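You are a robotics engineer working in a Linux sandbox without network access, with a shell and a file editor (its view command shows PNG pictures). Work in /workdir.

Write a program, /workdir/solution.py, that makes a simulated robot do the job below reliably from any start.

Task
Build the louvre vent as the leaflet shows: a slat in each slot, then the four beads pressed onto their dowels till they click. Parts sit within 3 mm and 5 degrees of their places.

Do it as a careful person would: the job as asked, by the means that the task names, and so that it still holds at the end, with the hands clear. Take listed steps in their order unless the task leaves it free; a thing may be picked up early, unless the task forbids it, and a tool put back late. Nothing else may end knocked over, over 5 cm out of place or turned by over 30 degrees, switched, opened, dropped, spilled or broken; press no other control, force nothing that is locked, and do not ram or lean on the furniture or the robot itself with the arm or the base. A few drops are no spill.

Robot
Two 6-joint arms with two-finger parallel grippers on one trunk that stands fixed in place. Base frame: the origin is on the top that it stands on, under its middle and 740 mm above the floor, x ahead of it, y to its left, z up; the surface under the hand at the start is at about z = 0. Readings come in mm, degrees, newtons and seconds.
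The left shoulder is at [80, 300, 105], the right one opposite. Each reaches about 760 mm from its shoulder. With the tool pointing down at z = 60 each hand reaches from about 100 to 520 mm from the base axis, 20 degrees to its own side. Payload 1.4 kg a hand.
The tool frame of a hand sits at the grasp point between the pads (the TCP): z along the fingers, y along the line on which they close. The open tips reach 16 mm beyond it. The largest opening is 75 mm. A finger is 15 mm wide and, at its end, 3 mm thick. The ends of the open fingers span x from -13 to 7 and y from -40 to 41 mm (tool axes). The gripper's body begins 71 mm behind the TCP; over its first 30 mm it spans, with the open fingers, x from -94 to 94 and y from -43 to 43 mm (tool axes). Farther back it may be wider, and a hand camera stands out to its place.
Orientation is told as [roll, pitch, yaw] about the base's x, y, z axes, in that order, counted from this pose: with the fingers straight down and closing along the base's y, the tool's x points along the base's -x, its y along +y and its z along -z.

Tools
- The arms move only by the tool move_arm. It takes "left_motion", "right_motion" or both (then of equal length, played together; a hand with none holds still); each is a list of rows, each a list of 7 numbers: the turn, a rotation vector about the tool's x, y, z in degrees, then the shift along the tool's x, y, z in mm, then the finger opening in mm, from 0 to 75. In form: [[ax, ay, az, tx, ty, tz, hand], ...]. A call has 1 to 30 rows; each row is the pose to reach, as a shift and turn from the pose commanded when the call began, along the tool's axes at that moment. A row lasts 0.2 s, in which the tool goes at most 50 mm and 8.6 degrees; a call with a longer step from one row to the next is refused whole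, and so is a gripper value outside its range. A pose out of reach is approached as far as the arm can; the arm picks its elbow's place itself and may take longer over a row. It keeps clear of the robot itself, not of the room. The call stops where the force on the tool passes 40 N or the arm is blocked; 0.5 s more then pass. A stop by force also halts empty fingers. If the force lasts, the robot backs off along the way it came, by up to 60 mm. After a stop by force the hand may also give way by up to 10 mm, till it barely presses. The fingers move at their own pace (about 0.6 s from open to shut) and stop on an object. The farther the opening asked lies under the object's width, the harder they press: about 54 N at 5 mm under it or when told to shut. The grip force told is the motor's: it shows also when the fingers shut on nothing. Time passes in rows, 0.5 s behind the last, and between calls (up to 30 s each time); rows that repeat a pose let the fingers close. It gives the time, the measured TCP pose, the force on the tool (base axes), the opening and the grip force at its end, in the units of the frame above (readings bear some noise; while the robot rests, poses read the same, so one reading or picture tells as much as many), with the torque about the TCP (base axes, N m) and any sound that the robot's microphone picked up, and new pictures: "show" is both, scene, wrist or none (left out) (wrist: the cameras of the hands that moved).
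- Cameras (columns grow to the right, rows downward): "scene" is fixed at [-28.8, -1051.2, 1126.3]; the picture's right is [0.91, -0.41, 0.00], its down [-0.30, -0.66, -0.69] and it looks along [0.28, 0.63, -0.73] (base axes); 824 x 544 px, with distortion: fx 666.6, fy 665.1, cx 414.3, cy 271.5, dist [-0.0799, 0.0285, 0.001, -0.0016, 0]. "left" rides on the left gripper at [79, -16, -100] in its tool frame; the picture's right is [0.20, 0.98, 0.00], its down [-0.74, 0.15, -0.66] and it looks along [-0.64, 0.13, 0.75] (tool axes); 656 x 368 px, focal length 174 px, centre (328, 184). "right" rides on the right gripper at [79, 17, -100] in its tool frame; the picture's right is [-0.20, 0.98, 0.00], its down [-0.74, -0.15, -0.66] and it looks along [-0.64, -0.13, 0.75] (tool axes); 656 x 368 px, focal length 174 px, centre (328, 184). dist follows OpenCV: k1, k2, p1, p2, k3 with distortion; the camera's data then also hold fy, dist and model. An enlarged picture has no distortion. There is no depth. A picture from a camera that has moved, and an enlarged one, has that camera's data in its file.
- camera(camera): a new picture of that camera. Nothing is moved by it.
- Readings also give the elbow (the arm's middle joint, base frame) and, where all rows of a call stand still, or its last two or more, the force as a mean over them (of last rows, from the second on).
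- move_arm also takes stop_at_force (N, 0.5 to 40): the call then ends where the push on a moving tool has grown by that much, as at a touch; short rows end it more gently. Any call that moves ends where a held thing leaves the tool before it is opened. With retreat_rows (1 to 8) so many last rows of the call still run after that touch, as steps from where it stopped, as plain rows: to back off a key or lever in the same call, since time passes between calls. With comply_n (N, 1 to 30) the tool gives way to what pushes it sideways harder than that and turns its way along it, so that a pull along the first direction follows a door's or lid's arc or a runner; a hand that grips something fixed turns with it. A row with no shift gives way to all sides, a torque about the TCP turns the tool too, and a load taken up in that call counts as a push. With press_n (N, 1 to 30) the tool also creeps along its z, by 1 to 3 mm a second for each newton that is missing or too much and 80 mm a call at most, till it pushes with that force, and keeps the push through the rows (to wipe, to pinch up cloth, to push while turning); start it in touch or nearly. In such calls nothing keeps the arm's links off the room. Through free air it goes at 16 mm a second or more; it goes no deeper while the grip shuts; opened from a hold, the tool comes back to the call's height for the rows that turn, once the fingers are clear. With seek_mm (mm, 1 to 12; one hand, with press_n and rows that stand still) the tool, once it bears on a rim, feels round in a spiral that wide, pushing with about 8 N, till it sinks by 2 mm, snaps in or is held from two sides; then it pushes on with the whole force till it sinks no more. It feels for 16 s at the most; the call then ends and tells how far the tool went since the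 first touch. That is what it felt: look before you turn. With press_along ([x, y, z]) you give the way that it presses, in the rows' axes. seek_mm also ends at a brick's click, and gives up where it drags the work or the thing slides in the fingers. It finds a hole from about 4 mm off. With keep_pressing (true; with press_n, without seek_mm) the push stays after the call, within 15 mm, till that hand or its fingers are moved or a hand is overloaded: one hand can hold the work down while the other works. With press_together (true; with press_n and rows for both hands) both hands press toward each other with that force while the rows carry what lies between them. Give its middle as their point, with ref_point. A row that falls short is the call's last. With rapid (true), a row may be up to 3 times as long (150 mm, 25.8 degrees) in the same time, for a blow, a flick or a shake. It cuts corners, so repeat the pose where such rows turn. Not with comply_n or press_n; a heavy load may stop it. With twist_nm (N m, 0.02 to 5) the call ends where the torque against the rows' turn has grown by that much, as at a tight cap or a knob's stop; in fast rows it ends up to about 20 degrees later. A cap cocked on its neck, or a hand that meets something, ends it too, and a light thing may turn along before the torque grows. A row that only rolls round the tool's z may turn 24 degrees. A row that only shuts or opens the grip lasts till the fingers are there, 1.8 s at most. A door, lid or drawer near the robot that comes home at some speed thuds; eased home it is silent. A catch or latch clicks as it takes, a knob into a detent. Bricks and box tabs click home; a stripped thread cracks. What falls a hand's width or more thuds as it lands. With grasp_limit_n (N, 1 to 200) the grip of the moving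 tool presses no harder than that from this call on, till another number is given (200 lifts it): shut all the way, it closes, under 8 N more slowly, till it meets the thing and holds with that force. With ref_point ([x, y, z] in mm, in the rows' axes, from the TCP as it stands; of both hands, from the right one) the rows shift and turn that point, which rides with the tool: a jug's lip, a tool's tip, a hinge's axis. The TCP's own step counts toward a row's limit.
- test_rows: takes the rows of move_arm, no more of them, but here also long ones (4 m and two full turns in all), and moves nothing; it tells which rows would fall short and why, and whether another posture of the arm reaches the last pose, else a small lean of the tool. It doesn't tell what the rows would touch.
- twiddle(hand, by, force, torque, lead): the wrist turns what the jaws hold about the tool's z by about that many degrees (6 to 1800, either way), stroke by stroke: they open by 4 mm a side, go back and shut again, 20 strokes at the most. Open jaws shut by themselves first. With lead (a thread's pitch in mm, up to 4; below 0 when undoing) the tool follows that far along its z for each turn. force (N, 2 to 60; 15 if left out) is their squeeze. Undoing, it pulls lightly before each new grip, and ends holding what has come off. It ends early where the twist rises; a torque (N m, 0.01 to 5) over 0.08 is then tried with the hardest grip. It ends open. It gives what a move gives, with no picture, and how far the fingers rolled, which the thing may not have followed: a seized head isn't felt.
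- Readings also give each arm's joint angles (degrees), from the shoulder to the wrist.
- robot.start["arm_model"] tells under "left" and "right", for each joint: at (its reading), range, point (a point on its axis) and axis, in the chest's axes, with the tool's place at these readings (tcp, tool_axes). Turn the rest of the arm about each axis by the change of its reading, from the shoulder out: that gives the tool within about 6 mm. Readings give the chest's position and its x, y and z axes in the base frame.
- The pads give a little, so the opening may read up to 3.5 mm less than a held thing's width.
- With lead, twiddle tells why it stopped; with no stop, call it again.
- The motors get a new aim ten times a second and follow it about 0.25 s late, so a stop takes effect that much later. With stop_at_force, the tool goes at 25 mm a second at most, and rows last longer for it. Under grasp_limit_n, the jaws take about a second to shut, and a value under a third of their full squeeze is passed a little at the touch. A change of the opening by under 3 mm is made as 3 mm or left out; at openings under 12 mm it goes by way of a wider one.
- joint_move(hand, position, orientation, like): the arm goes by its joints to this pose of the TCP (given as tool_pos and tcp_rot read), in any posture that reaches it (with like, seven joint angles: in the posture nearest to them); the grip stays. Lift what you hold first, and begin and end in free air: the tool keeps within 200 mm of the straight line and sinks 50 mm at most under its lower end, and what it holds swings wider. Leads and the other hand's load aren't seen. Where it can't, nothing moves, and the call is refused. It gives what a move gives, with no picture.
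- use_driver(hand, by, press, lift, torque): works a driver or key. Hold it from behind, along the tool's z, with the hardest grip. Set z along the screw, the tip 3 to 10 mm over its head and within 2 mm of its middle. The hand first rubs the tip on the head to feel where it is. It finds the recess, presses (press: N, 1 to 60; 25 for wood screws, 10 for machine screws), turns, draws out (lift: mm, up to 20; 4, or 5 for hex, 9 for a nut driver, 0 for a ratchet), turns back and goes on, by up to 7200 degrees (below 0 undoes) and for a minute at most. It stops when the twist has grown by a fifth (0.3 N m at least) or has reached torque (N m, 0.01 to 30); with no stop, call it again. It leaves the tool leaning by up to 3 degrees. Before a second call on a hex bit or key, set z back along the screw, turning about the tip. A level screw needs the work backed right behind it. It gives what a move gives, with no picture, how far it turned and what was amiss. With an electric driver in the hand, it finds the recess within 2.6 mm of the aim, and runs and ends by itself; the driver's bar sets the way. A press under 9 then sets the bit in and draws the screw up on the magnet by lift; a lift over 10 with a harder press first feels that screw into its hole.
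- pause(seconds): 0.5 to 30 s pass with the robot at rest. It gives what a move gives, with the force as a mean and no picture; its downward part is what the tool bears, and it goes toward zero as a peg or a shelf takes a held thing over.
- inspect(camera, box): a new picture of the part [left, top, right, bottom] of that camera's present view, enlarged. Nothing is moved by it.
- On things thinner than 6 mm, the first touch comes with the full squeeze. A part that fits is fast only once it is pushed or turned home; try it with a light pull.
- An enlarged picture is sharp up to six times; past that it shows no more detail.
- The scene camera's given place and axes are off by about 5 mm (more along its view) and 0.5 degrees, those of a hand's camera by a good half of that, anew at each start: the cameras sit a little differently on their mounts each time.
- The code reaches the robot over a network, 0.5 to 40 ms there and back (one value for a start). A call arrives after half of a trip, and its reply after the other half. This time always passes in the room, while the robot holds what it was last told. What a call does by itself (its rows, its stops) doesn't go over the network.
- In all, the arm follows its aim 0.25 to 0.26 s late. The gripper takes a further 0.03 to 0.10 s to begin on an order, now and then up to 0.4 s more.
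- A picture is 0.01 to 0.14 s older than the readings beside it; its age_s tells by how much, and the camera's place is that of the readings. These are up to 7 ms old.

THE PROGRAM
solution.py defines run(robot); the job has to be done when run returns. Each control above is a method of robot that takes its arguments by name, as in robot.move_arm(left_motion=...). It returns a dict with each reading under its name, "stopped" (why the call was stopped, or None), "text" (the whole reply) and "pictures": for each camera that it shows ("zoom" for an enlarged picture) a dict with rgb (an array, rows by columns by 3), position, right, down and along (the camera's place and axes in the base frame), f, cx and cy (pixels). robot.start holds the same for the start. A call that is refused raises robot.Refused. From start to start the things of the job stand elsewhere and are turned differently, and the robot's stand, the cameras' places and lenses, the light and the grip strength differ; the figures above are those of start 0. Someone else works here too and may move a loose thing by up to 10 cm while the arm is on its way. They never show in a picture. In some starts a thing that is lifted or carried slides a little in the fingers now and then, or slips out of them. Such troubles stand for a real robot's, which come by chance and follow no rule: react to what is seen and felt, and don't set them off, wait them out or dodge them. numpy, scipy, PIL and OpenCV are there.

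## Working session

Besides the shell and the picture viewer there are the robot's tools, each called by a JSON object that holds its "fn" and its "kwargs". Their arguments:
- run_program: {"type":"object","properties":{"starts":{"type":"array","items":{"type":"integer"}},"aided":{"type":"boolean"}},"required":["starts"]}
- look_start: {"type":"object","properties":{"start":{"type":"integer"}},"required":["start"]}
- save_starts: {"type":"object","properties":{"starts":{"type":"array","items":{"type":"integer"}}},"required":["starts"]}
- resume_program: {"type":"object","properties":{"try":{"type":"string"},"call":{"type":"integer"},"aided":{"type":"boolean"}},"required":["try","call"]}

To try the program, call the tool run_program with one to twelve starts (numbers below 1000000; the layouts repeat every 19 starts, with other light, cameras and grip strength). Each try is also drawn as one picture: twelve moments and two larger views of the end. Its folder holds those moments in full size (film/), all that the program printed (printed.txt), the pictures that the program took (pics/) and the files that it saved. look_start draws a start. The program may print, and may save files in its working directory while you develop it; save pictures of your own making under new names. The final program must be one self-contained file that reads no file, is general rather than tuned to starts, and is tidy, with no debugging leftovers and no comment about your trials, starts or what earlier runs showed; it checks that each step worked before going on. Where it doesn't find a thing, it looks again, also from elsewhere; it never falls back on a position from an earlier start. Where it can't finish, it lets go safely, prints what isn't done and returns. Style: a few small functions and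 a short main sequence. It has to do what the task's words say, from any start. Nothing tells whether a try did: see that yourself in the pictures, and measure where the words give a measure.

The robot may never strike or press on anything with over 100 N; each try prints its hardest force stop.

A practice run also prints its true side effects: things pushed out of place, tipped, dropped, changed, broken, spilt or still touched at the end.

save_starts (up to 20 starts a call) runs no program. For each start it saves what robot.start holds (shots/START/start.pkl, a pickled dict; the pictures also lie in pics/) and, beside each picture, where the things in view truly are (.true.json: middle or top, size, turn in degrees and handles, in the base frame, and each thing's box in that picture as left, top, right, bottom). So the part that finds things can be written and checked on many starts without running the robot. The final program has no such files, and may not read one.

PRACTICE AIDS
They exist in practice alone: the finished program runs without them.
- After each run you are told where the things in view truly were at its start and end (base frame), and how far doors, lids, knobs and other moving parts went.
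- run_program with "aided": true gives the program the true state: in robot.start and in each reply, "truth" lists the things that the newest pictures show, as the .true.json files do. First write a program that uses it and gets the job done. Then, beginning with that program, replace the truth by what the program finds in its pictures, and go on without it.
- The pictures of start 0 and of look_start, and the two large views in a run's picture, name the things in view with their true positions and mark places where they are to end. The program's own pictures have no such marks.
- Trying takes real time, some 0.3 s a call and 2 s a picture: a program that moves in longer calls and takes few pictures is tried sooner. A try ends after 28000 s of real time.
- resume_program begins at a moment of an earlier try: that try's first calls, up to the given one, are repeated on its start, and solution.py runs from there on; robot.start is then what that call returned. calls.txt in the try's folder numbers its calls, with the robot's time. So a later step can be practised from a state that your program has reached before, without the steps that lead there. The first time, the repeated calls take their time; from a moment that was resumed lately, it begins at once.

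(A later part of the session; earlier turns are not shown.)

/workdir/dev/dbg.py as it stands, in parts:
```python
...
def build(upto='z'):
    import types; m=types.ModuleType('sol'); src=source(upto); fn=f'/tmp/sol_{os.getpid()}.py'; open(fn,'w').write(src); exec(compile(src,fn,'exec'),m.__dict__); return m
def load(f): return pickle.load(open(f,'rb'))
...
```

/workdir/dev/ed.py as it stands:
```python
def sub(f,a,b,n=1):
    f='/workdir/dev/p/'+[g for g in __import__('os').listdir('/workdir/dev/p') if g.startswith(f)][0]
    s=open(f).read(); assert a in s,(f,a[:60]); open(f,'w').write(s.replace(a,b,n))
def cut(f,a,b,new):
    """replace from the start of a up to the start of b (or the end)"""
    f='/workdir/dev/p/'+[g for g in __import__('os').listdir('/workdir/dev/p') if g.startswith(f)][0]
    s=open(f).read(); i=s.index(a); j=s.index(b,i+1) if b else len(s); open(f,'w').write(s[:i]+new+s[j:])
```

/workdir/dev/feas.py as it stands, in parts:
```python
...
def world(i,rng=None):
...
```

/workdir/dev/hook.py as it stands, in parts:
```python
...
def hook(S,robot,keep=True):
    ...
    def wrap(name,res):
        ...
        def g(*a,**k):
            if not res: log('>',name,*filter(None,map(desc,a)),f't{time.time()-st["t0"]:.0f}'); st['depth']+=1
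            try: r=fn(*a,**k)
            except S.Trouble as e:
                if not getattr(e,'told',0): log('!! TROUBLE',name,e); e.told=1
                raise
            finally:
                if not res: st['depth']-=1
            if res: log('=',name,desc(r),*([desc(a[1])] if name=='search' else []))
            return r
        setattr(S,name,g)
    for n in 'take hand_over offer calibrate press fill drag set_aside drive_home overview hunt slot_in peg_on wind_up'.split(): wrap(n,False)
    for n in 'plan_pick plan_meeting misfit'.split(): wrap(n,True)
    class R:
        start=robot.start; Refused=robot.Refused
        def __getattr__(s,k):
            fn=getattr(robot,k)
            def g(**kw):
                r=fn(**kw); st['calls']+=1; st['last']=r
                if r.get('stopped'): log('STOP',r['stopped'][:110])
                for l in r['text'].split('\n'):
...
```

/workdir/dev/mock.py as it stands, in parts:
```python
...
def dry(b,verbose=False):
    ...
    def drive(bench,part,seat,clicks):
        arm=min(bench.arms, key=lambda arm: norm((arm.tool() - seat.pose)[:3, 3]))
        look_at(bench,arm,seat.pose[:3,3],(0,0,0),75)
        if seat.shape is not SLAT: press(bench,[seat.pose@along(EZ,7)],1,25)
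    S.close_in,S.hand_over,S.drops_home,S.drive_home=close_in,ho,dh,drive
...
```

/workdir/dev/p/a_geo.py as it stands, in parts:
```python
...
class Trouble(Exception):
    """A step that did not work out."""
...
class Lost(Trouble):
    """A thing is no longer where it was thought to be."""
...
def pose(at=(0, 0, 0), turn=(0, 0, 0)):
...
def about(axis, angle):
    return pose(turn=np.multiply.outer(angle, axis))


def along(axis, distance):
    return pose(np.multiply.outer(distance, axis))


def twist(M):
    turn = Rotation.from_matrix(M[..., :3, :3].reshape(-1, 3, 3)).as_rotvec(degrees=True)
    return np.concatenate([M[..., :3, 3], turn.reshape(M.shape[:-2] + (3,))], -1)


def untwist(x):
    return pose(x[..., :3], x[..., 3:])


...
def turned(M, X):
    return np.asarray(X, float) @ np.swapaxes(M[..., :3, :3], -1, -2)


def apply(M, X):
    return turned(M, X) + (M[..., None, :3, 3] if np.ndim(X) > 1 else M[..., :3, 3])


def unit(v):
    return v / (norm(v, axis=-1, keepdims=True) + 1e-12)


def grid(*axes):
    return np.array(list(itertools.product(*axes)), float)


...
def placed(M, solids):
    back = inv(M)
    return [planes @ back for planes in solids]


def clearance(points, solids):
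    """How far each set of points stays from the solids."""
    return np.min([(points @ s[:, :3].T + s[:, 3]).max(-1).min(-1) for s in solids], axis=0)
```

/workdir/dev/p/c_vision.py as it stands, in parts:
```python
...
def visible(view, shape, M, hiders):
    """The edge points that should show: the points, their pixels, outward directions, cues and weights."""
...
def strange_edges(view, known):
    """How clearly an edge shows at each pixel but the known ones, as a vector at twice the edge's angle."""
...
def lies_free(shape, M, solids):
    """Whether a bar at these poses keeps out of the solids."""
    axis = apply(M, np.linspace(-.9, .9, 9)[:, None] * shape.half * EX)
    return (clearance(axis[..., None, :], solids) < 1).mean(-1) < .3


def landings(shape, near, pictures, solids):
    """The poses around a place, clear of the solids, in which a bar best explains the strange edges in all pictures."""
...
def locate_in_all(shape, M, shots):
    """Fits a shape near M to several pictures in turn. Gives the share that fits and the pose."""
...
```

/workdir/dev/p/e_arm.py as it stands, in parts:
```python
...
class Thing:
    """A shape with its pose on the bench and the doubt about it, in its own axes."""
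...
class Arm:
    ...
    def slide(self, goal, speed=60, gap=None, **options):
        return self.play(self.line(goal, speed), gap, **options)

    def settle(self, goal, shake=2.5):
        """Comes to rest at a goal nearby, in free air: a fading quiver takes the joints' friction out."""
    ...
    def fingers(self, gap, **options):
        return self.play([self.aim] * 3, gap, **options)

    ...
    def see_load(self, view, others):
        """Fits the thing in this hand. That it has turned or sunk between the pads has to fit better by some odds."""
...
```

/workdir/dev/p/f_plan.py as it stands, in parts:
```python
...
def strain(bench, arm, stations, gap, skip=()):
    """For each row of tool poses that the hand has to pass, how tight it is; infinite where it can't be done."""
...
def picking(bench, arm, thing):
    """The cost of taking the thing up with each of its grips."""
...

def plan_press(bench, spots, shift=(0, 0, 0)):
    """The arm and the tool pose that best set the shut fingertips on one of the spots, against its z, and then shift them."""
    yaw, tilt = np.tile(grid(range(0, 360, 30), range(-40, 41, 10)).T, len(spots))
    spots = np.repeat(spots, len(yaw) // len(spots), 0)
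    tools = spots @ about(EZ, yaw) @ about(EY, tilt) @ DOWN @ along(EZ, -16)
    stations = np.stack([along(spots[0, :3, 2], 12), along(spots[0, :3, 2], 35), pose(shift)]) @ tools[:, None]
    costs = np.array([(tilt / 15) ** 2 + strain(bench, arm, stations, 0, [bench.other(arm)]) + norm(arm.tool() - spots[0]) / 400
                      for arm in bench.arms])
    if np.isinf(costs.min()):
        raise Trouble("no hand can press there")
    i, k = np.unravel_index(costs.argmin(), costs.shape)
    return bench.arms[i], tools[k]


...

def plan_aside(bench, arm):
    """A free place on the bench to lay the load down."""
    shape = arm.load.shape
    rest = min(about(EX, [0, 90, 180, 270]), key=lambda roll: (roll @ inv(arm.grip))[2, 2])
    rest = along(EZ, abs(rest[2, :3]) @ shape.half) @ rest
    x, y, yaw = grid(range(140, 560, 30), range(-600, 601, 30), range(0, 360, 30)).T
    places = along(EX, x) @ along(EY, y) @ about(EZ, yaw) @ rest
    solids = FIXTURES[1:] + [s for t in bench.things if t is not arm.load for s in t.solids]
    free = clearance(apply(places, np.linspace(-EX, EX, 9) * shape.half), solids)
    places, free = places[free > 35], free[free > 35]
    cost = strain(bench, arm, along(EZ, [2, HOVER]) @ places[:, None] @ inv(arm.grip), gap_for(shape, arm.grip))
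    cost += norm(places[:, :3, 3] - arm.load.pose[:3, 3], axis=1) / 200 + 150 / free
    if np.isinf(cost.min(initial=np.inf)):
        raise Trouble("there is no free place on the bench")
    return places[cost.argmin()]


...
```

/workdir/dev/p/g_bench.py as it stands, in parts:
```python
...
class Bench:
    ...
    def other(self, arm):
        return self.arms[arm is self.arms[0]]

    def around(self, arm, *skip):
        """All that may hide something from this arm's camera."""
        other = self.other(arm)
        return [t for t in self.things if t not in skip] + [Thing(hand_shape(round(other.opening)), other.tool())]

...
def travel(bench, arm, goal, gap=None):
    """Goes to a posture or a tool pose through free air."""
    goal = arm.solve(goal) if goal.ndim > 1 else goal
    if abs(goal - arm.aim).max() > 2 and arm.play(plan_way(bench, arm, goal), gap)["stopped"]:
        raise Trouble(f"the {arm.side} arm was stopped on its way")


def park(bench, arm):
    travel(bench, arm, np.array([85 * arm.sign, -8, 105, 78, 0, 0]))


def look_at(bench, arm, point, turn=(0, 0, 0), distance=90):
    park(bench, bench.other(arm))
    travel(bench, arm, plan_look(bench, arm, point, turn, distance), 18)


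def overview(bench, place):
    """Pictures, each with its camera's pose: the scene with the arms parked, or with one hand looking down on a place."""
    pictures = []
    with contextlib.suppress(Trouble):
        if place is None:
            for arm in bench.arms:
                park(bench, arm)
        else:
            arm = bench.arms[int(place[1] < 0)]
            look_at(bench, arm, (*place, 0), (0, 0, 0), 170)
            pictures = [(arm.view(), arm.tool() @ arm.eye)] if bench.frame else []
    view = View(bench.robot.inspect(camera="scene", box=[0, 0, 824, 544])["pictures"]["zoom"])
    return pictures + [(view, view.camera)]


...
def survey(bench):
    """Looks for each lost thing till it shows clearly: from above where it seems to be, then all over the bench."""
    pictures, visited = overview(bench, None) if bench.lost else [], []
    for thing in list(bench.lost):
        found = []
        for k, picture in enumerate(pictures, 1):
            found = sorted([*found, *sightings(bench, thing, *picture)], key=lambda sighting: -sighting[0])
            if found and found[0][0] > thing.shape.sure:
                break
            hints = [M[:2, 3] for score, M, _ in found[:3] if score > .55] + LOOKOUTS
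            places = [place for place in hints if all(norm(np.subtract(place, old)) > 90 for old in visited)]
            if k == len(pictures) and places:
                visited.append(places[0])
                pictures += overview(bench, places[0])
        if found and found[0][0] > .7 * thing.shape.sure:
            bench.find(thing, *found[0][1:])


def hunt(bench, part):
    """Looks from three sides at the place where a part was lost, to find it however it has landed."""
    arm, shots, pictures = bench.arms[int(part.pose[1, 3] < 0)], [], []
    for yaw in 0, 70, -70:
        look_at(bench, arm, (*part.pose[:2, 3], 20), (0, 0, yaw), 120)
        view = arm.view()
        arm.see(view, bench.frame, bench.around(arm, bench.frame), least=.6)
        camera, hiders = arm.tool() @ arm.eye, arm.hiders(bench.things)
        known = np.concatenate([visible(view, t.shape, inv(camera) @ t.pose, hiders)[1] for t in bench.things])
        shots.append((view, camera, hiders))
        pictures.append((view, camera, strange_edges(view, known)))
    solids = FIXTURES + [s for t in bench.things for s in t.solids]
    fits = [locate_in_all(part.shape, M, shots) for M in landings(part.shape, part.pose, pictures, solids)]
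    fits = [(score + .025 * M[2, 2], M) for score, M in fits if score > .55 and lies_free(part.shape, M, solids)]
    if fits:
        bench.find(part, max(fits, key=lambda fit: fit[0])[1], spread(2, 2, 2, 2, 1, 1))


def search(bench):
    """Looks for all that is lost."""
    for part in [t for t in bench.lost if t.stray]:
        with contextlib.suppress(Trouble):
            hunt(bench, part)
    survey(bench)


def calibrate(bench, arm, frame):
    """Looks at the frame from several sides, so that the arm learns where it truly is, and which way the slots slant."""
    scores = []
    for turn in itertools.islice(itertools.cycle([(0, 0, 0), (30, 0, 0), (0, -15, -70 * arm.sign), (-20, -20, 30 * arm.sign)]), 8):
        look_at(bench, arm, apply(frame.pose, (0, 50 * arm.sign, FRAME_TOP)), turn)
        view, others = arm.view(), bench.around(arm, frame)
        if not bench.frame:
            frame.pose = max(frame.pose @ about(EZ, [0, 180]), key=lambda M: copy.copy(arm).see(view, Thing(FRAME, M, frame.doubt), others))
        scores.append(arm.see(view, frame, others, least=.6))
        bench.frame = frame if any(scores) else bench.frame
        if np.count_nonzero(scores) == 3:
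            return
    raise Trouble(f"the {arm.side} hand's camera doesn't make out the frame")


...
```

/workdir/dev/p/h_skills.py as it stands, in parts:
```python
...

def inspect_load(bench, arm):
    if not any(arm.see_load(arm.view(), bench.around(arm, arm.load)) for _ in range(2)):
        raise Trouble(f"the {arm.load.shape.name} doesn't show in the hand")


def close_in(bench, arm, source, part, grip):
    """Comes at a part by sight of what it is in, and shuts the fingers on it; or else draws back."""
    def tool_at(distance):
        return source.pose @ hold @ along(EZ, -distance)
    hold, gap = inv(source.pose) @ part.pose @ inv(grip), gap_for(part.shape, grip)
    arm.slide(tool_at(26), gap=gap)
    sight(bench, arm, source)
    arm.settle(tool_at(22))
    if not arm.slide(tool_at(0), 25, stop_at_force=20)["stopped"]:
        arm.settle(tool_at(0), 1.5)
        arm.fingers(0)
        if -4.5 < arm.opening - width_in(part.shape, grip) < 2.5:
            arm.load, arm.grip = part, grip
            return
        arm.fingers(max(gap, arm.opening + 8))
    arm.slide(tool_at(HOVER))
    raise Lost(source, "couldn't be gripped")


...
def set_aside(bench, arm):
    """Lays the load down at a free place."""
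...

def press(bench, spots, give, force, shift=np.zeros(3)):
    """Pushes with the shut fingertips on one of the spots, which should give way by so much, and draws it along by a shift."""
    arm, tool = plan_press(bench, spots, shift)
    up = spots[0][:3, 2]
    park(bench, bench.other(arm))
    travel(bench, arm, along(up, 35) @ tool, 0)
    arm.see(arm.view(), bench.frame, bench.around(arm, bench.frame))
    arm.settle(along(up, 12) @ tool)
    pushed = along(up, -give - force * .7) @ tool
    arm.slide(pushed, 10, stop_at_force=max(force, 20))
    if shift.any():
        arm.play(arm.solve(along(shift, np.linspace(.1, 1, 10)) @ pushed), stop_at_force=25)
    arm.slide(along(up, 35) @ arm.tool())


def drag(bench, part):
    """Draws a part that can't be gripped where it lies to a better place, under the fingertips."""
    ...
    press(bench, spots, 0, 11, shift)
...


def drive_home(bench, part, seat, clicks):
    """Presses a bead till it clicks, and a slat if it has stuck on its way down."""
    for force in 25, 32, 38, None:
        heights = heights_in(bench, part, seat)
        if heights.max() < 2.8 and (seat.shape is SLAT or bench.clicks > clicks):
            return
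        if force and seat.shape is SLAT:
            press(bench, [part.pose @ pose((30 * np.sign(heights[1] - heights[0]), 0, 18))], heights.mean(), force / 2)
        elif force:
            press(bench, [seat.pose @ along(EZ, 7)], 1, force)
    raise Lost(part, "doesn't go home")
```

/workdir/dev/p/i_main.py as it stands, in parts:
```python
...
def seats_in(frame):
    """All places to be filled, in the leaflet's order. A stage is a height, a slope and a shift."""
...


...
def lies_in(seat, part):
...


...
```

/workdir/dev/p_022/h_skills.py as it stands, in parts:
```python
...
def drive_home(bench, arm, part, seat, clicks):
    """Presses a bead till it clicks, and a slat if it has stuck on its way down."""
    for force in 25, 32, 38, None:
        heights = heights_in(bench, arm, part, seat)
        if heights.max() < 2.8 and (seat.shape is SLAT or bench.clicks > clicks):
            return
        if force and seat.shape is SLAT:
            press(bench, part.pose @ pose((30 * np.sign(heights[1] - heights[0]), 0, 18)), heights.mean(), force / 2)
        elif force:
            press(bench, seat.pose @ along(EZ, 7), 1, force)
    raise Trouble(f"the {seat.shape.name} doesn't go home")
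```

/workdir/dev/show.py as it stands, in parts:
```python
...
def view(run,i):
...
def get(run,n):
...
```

```bash
cd /workdir/dev; cat > /tmp/e.py <<'E'
from ed import *
cut('f',"def plan_press","def plan_aside",'''def plan_touch(bench, spot, shift):
    """The cost, the arm and the tool pose that best bring the shut fingertips down to a spot and take them on by a shift."""
    yaw, tilt = grid(range(0, 360, 15), range(-40, 41, 10)).T
    tools = spot @ about(EZ, yaw) @ about(EY, tilt) @ DOWN @ along(EZ, -16)
    stations = pose([0 * EZ, 23 * spot[:3, 2], shift]) @ tools[:, None]
    costs = np.array([(tilt / 15) ** 2 + strain(bench, arm, stations, 0, [bench.other(arm)]) + norm(arm.tool() - spot) / 400
                      for arm in bench.arms])
    i, k = np.unravel_index(costs.argmin(), costs.shape)
    return costs.min(), bench.arms[i], tools[k]


def plan_push(bench, part):
    """The like for pushing a part, by the middle of a side or end, to where it is easier to grip; and how far it then moves."""
    solids, half, plans = FIXTURES[1:] + [s for t in bench.things if t is not part for s in t.solids], part.shape.half, []
    ahead = unit(part.pose[:3, 0] * (1, 1, 0))
    for way, length in itertools.product(turned(about(EZ, range(0, 360, 90)), ahead), (35, 70)):
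        moved = along(way, np.linspace(0, length, 4)) @ part.pose
        free = clearance(apply(moved, part.shape.edges["at"][::3]), solids)
        if free.min() > min(free[0] - 1, 10):
            spot = part.pose[:3, 3] - way * (abs(way @ part.pose[:3, :3]) @ half + 18) - EZ * (abs(part.pose[2, 1:3]) @ half[1:] - 2.5)
            cost, arm, tool = plan_touch(bench, pose(spot), way * (length + 12))
            after = min(picking(bench, hand, Thing(part.shape, moved[-1])).min() for hand in bench.arms)
            plans.append((cost / 3 + min(after, 15) + norm((moved[-1] - arm.foot)[:3, 3]) / 50, arm, tool, way * (length + 12)))
    return min(plans, key=lambda plan: plan[0], default=(np.inf, None, None, None))


''')
cut('h',"def press","def drive_home",'''def stroke(bench, arm, tool, shift, force):
    """Sets the shut fingertips at a tool pose, moves them by a shift till they meet with a force, and lifts them."""
    park(bench, bench.other(arm))
    travel(bench, arm, along(EZ, 25) @ tool, 0)
    arm.see(arm.view(), bench.frame, bench.around(arm, bench.frame))
    arm.slide(tool, 25, stop_at_force=20)
    arm.settle(tool, 1.5)
    arm.slide(pose(shift) @ tool, 10, stop_at_force=force)
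    arm.slide(tool @ along(EZ, -25) if shift[2] else along(EZ, 35) @ arm.tool())


def press(bench, spot, give, force):
    """Presses on a spot, against its z, that should give way by so much."""
    cost, arm, tool = plan_touch(bench, spot @ along(EZ, 12), -12 * spot[:3, 2])
    if np.isinf(cost):
        raise Trouble("no hand can press there")
    stroke(bench, arm, tool, -(12 + give + force * .7) * spot[:3, 2], force)


def push(bench, part):
    """Pushes a part that can't be gripped where it lies to a better place."""
    cost, arm, tool, shift = plan_push(bench, part)
    if np.isfinite(cost):
        stroke(bench, arm, tool, shift, 20)
        part.pose = pose(shift * .8) @ part.pose


''')
sub('h',"press(bench, [part.pose @ pose((30 * np.sign(heights[1] - heights[0]), 0, 18))], ","press(bench, part.pose @ pose((30 * np.sign(heights[1] - heights[0]), 0, 18)), ")
sub('h',"press(bench, [seat.pose @ along(EZ, 7)], 1, force)","press(bench, seat.pose @ along(EZ, 7), 1, force)")
sub('h','''    arm.slide(tool @ along(EZ, -25) if shift[2] else along(EZ, 35) @ arm.tool())''','''    arm.slide(pose(25 * EZ - 12 * unit(shift)) @ arm.tool())''')
sub('i','''        with contextlib.suppress(Trouble):
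            drag(bench, source)
''','''        push(bench, source)
''')
sub('g','def hunt(bench, part):','def hunt(bench, part, seat):')
sub('g','''    for yaw in 0, 70, -70:
        look_at(bench, arm, (*part.pose[:2, 3], 20), (0, 0, yaw), 120)''','''    for yaw in np.add((0, 70, -70), 25 * bench.whim):
        look_at(bench, arm, (*part.pose[:2, 3], 20), (0, 0, (yaw + 105) % 210 - 105), 120)''')
sub('g','''for M in landings(part.shape, part.pose, pictures, solids)]''','''for M in [seat.pose, *landings(part.shape, part.pose, pictures, solids)]]''')
cut('g','def search(bench):','def calibrate','''def search(bench, seat):
    """Looks for all that is lost. A part that has gone astray may lie in the way, so it isn't given up at once."""
    for part in [t for t in bench.lost if t.stray]:
        hunt(bench, part, seat)
    survey(bench)
    for part in bench.lost:
        if part.stray and bench.whim < 5:
            raise Trouble(f"the lost {part.shape.name} isn't found")


''')
sub('g',"if found and found[0][0] > .7 * thing.shape.sure:","if found and found[0][0] > (.9 if thing.stray else .7) * thing.shape.sure:")
sub('i',"search(bench)","search(bench, seat)")
sub('h','''def inspect_load(bench, arm):
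    if not any(arm.see_load(arm.view(), bench.around(arm, arm.load)) for _ in range(2)):
        raise Trouble(f"the {arm.load.shape.name} doesn't show in the hand")
''','''def inspect_load(bench, arm):
    """Sees how the load sits in the hand; if that can't be told, it is laid down to be taken anew."""
    part = arm.load
    if not any(arm.see_load(arm.view(), bench.around(arm, part)) for _ in range(2)):
        set_aside(bench, arm)
        raise Lost(part, "sat badly in the hand")
''')
sub('i','''            arm.fingers(0)
            if arm.load.shape is not seat.shape:
                return set_aside(bench, arm)
''','''            arm.fingers(0)
            if arm.load.shape is not seat.shape:
                return set_aside(bench, arm)
            inspect_load(bench, arm)
''')
E
PYTHONPATH=. python3 /tmp/e.py; sed -i "s/fill drag set_aside/fill push set_aside/; s/'plan_pick plan_meeting misfit'/'plan_pick plan_meeting misfit plan_push'/" hook.py; sed -i "s/            if res: log('=',name/            if res and sys._getframe(1).f_code.co_name!='<genexpr>': log('=',name/" hook.py; sed -i 's/press(bench,\[seat.pose@along(EZ,7)\],1,25)/press(bench,seat.pose@along(EZ,7),1,25)/' mock.py; cat > t17.py <<'E'
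from feas import *
rng=np.random.default_rng(0)
b=world(13,rng); t=[t for t in b.loose if t.shape is SHORT_BEAD and t.pose[1,3]>0][0]
for x,y,yaw in (630,206,40),(640,260,90),(650,300,60),(600,150,100),(680,300,0),(690,300,90):
    t.pose=pose((x,y,6),(0,0,yaw)); t0=time.time(); c=min(picking(b,a,t).min() for a in b.arms); k,a,tool,sh=plan_push(b,t)
    t.pose=pose(sh*.85)@t.pose; print(round(c,1),round(k,1),sh,twist(tool).round(),min(picking(b,a,t).min() for a in b.arms),round(time.time()-t0))
E
python3 t17.py; cat > t22.py <<'E'
from show import *
import dbg
S=dbg.build(); globals().update({k:v for k,v in S.__dict__.items() if not k.startswith('__')})
def case(run,ids,near):
    shots=[];pics=[]
    for n in ids:
        v,sh,M,doubt,hid,(s,x,c)=get(run,n); cam=inv(M@untwist(x)); hid=hid+placed(inv(cam),sh.solids); shots.append((v,cam,hid))
        pics.append((v,cam,strange_edges(v,visible(v,sh,inv(cam),hid)[1])))
    seats=seats_in(pose()); k=len(sh.solids)-len(FRAME.solids)
    for M in [seats[k].pose]+landings(SLAT,near,pics,FIXTURES[:1]+sh.solids):
        s,M=locate_in_all(SLAT,M,shots); print(run,f'{s:.2f}',twist(M).round(),lies_free(SLAT,M,FIXTURES[:1]+sh.solids),lies_in(seats[k],Thing(SLAT,M)))
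case('024_start38',(336,337,338),pose((0,-90,50))); case('024_start40',(189,190,191),pose((0,-110,50))); case('024_start40',(337,338,339),pose((0,-118,60)))
E
python3 t22.py
```

```text
5.0 15.5 [-52.71  62.82   0.  ] [639. 186.  15.  18. 139.  -7.] 1.607127199714448 1
inf 28.8 [-82.   0.   0.] [660. 260.  15.   0. 140.   0.] inf 0
inf 15.9 [-71.01  41.     0.  ] [666. 285.  15.   0. 140.   0.] 1.9732944756848154 0
2.4 13.9 [-80.75 -14.24   0.  ] [622. 157.  16.  20. 149.  -5.] 1.759958208843434 1
2.7 17.8 [47.  0.  0.] [ 571.  295.   18. -146.  -84.  -26.] 3.6723977736922575 0
inf 31.2 [ -0. -47.   0.] [680. 404.  15. -18. 139.   7.] inf 0
024_start38 0.86 [ -0. -66.  20.  38.   0.  -0.] True True
024_start38 0.34 [156. -50.  39. -51. -11.  75.] True False
024_start38 0.33 [157. -52.  36. -53. -10.  73.] True False
024_start38 0.33 [155. -51.  37. -51. -11.  74.] True False
024_start38 0.35 [159. -53.  36. -51.  -8.  74.] True False
024_start38 0.33 [157. -50.  40. -10.  17.  69.] True False
024_start38 0.37 [157. -50.  38. 102.  85.  11.] True False
024_start40 0.86 [  -0. -100.   20.   38.    0.   -0.] True True
024_start40 0.30 [ 153. -111.   28.   54.   -5.  -59.] True False
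024_start40 0.29 [ 153. -111.   28.   54.   -4.  -59.] True False
024_start40 0.30 [ 153. -110.   28.   54.   -4.  -59.] True False
024_start40 0.30 [ 153. -111.   28.   54.   -3.  -59.] True False
024_start40 0.19 [ 151. -112.   26.   11.   19.  -53.] True False
024_start40 0.29 [ 153. -111.   28. -110.   68.   -5.] True False
024_start40 0.68 [  0. -99.  21.  34.   0.  -0.] True True
024_start40 0.38 [104. -86.  50. -26. -16.  84.] True False
024_start40 0.38 [104. -86.  50. -26. -15.  84.] True False
024_start40 0.37 [104. -86.  50. -26. -15.  84.] True False
024_start40 0.37 [104. -86.  51. -25. -16.  85.] True False
024_start40 0.48 [105. -85.  51.   0.   8.  84.] True False
024_start40 0.38 [104. -86.  50. 114. 106.  19.] True False
```

```bash
cd /workdir; ls; cat solution.py | head; ls dev dev/p; wc -l dev/p/*.py; ls runs
```

```text
dev
dump.py
pics
runs
shots
solution.py
start0
v
exec(open('/workdir/dev/exp7.py').read())
dev:
V.pkl
V2.pkl
V3.pkl
__pycache__
ana5.py
bundle.py
bundle2.py
bundle3.py
dbg.py
drops.py
ed.py
errm.py
exp1.py
exp2.py
exp3.py
exp4.py
exp5.py
exp6.py
exp7.py
feas.py
fing.py
fing2.py
fric.py
hook.py
lg.sh
m.py
mock.py
mont.py
p
p_022
reach.py
seats.txt
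show.py
slips.py
t1.py
t10.py
t11.py
t12.py
t13.py
t14.py
t15.py
t16.py
t17.py
t18.py
t19.py
t2.py
t20.py
t21.py
t22.py
t3.py
t4.py
t5.py
t6.py
t7.py
t8.py
t9.py
truth.py
vis.py
xlib.py

dev/p:
a_geo.py
b_shapes.py
c_vision.py
d_kin.py
e_arm.py
f_plan.py
g_bench.py
h_skills.py
i_main.py
  104 dev/p/a_geo.py
  146 dev/p/b_shapes.py
  201 dev/p/c_vision.py
   39 dev/p/d_kin.py
  187 dev/p/e_arm.py
  219 dev/p/f_plan.py
  172 dev/p/g_bench.py
  212 dev/p/h_skills.py
  118 dev/p/i_main.py
 1398 total
022_start23
022_start24
022_start30
022_start32
022_start33
022_start34
022_start35
022_start36
023_start40
023_start43
023_start44
023_start51
024_start38
024_start40
024_start43
024_start44
```

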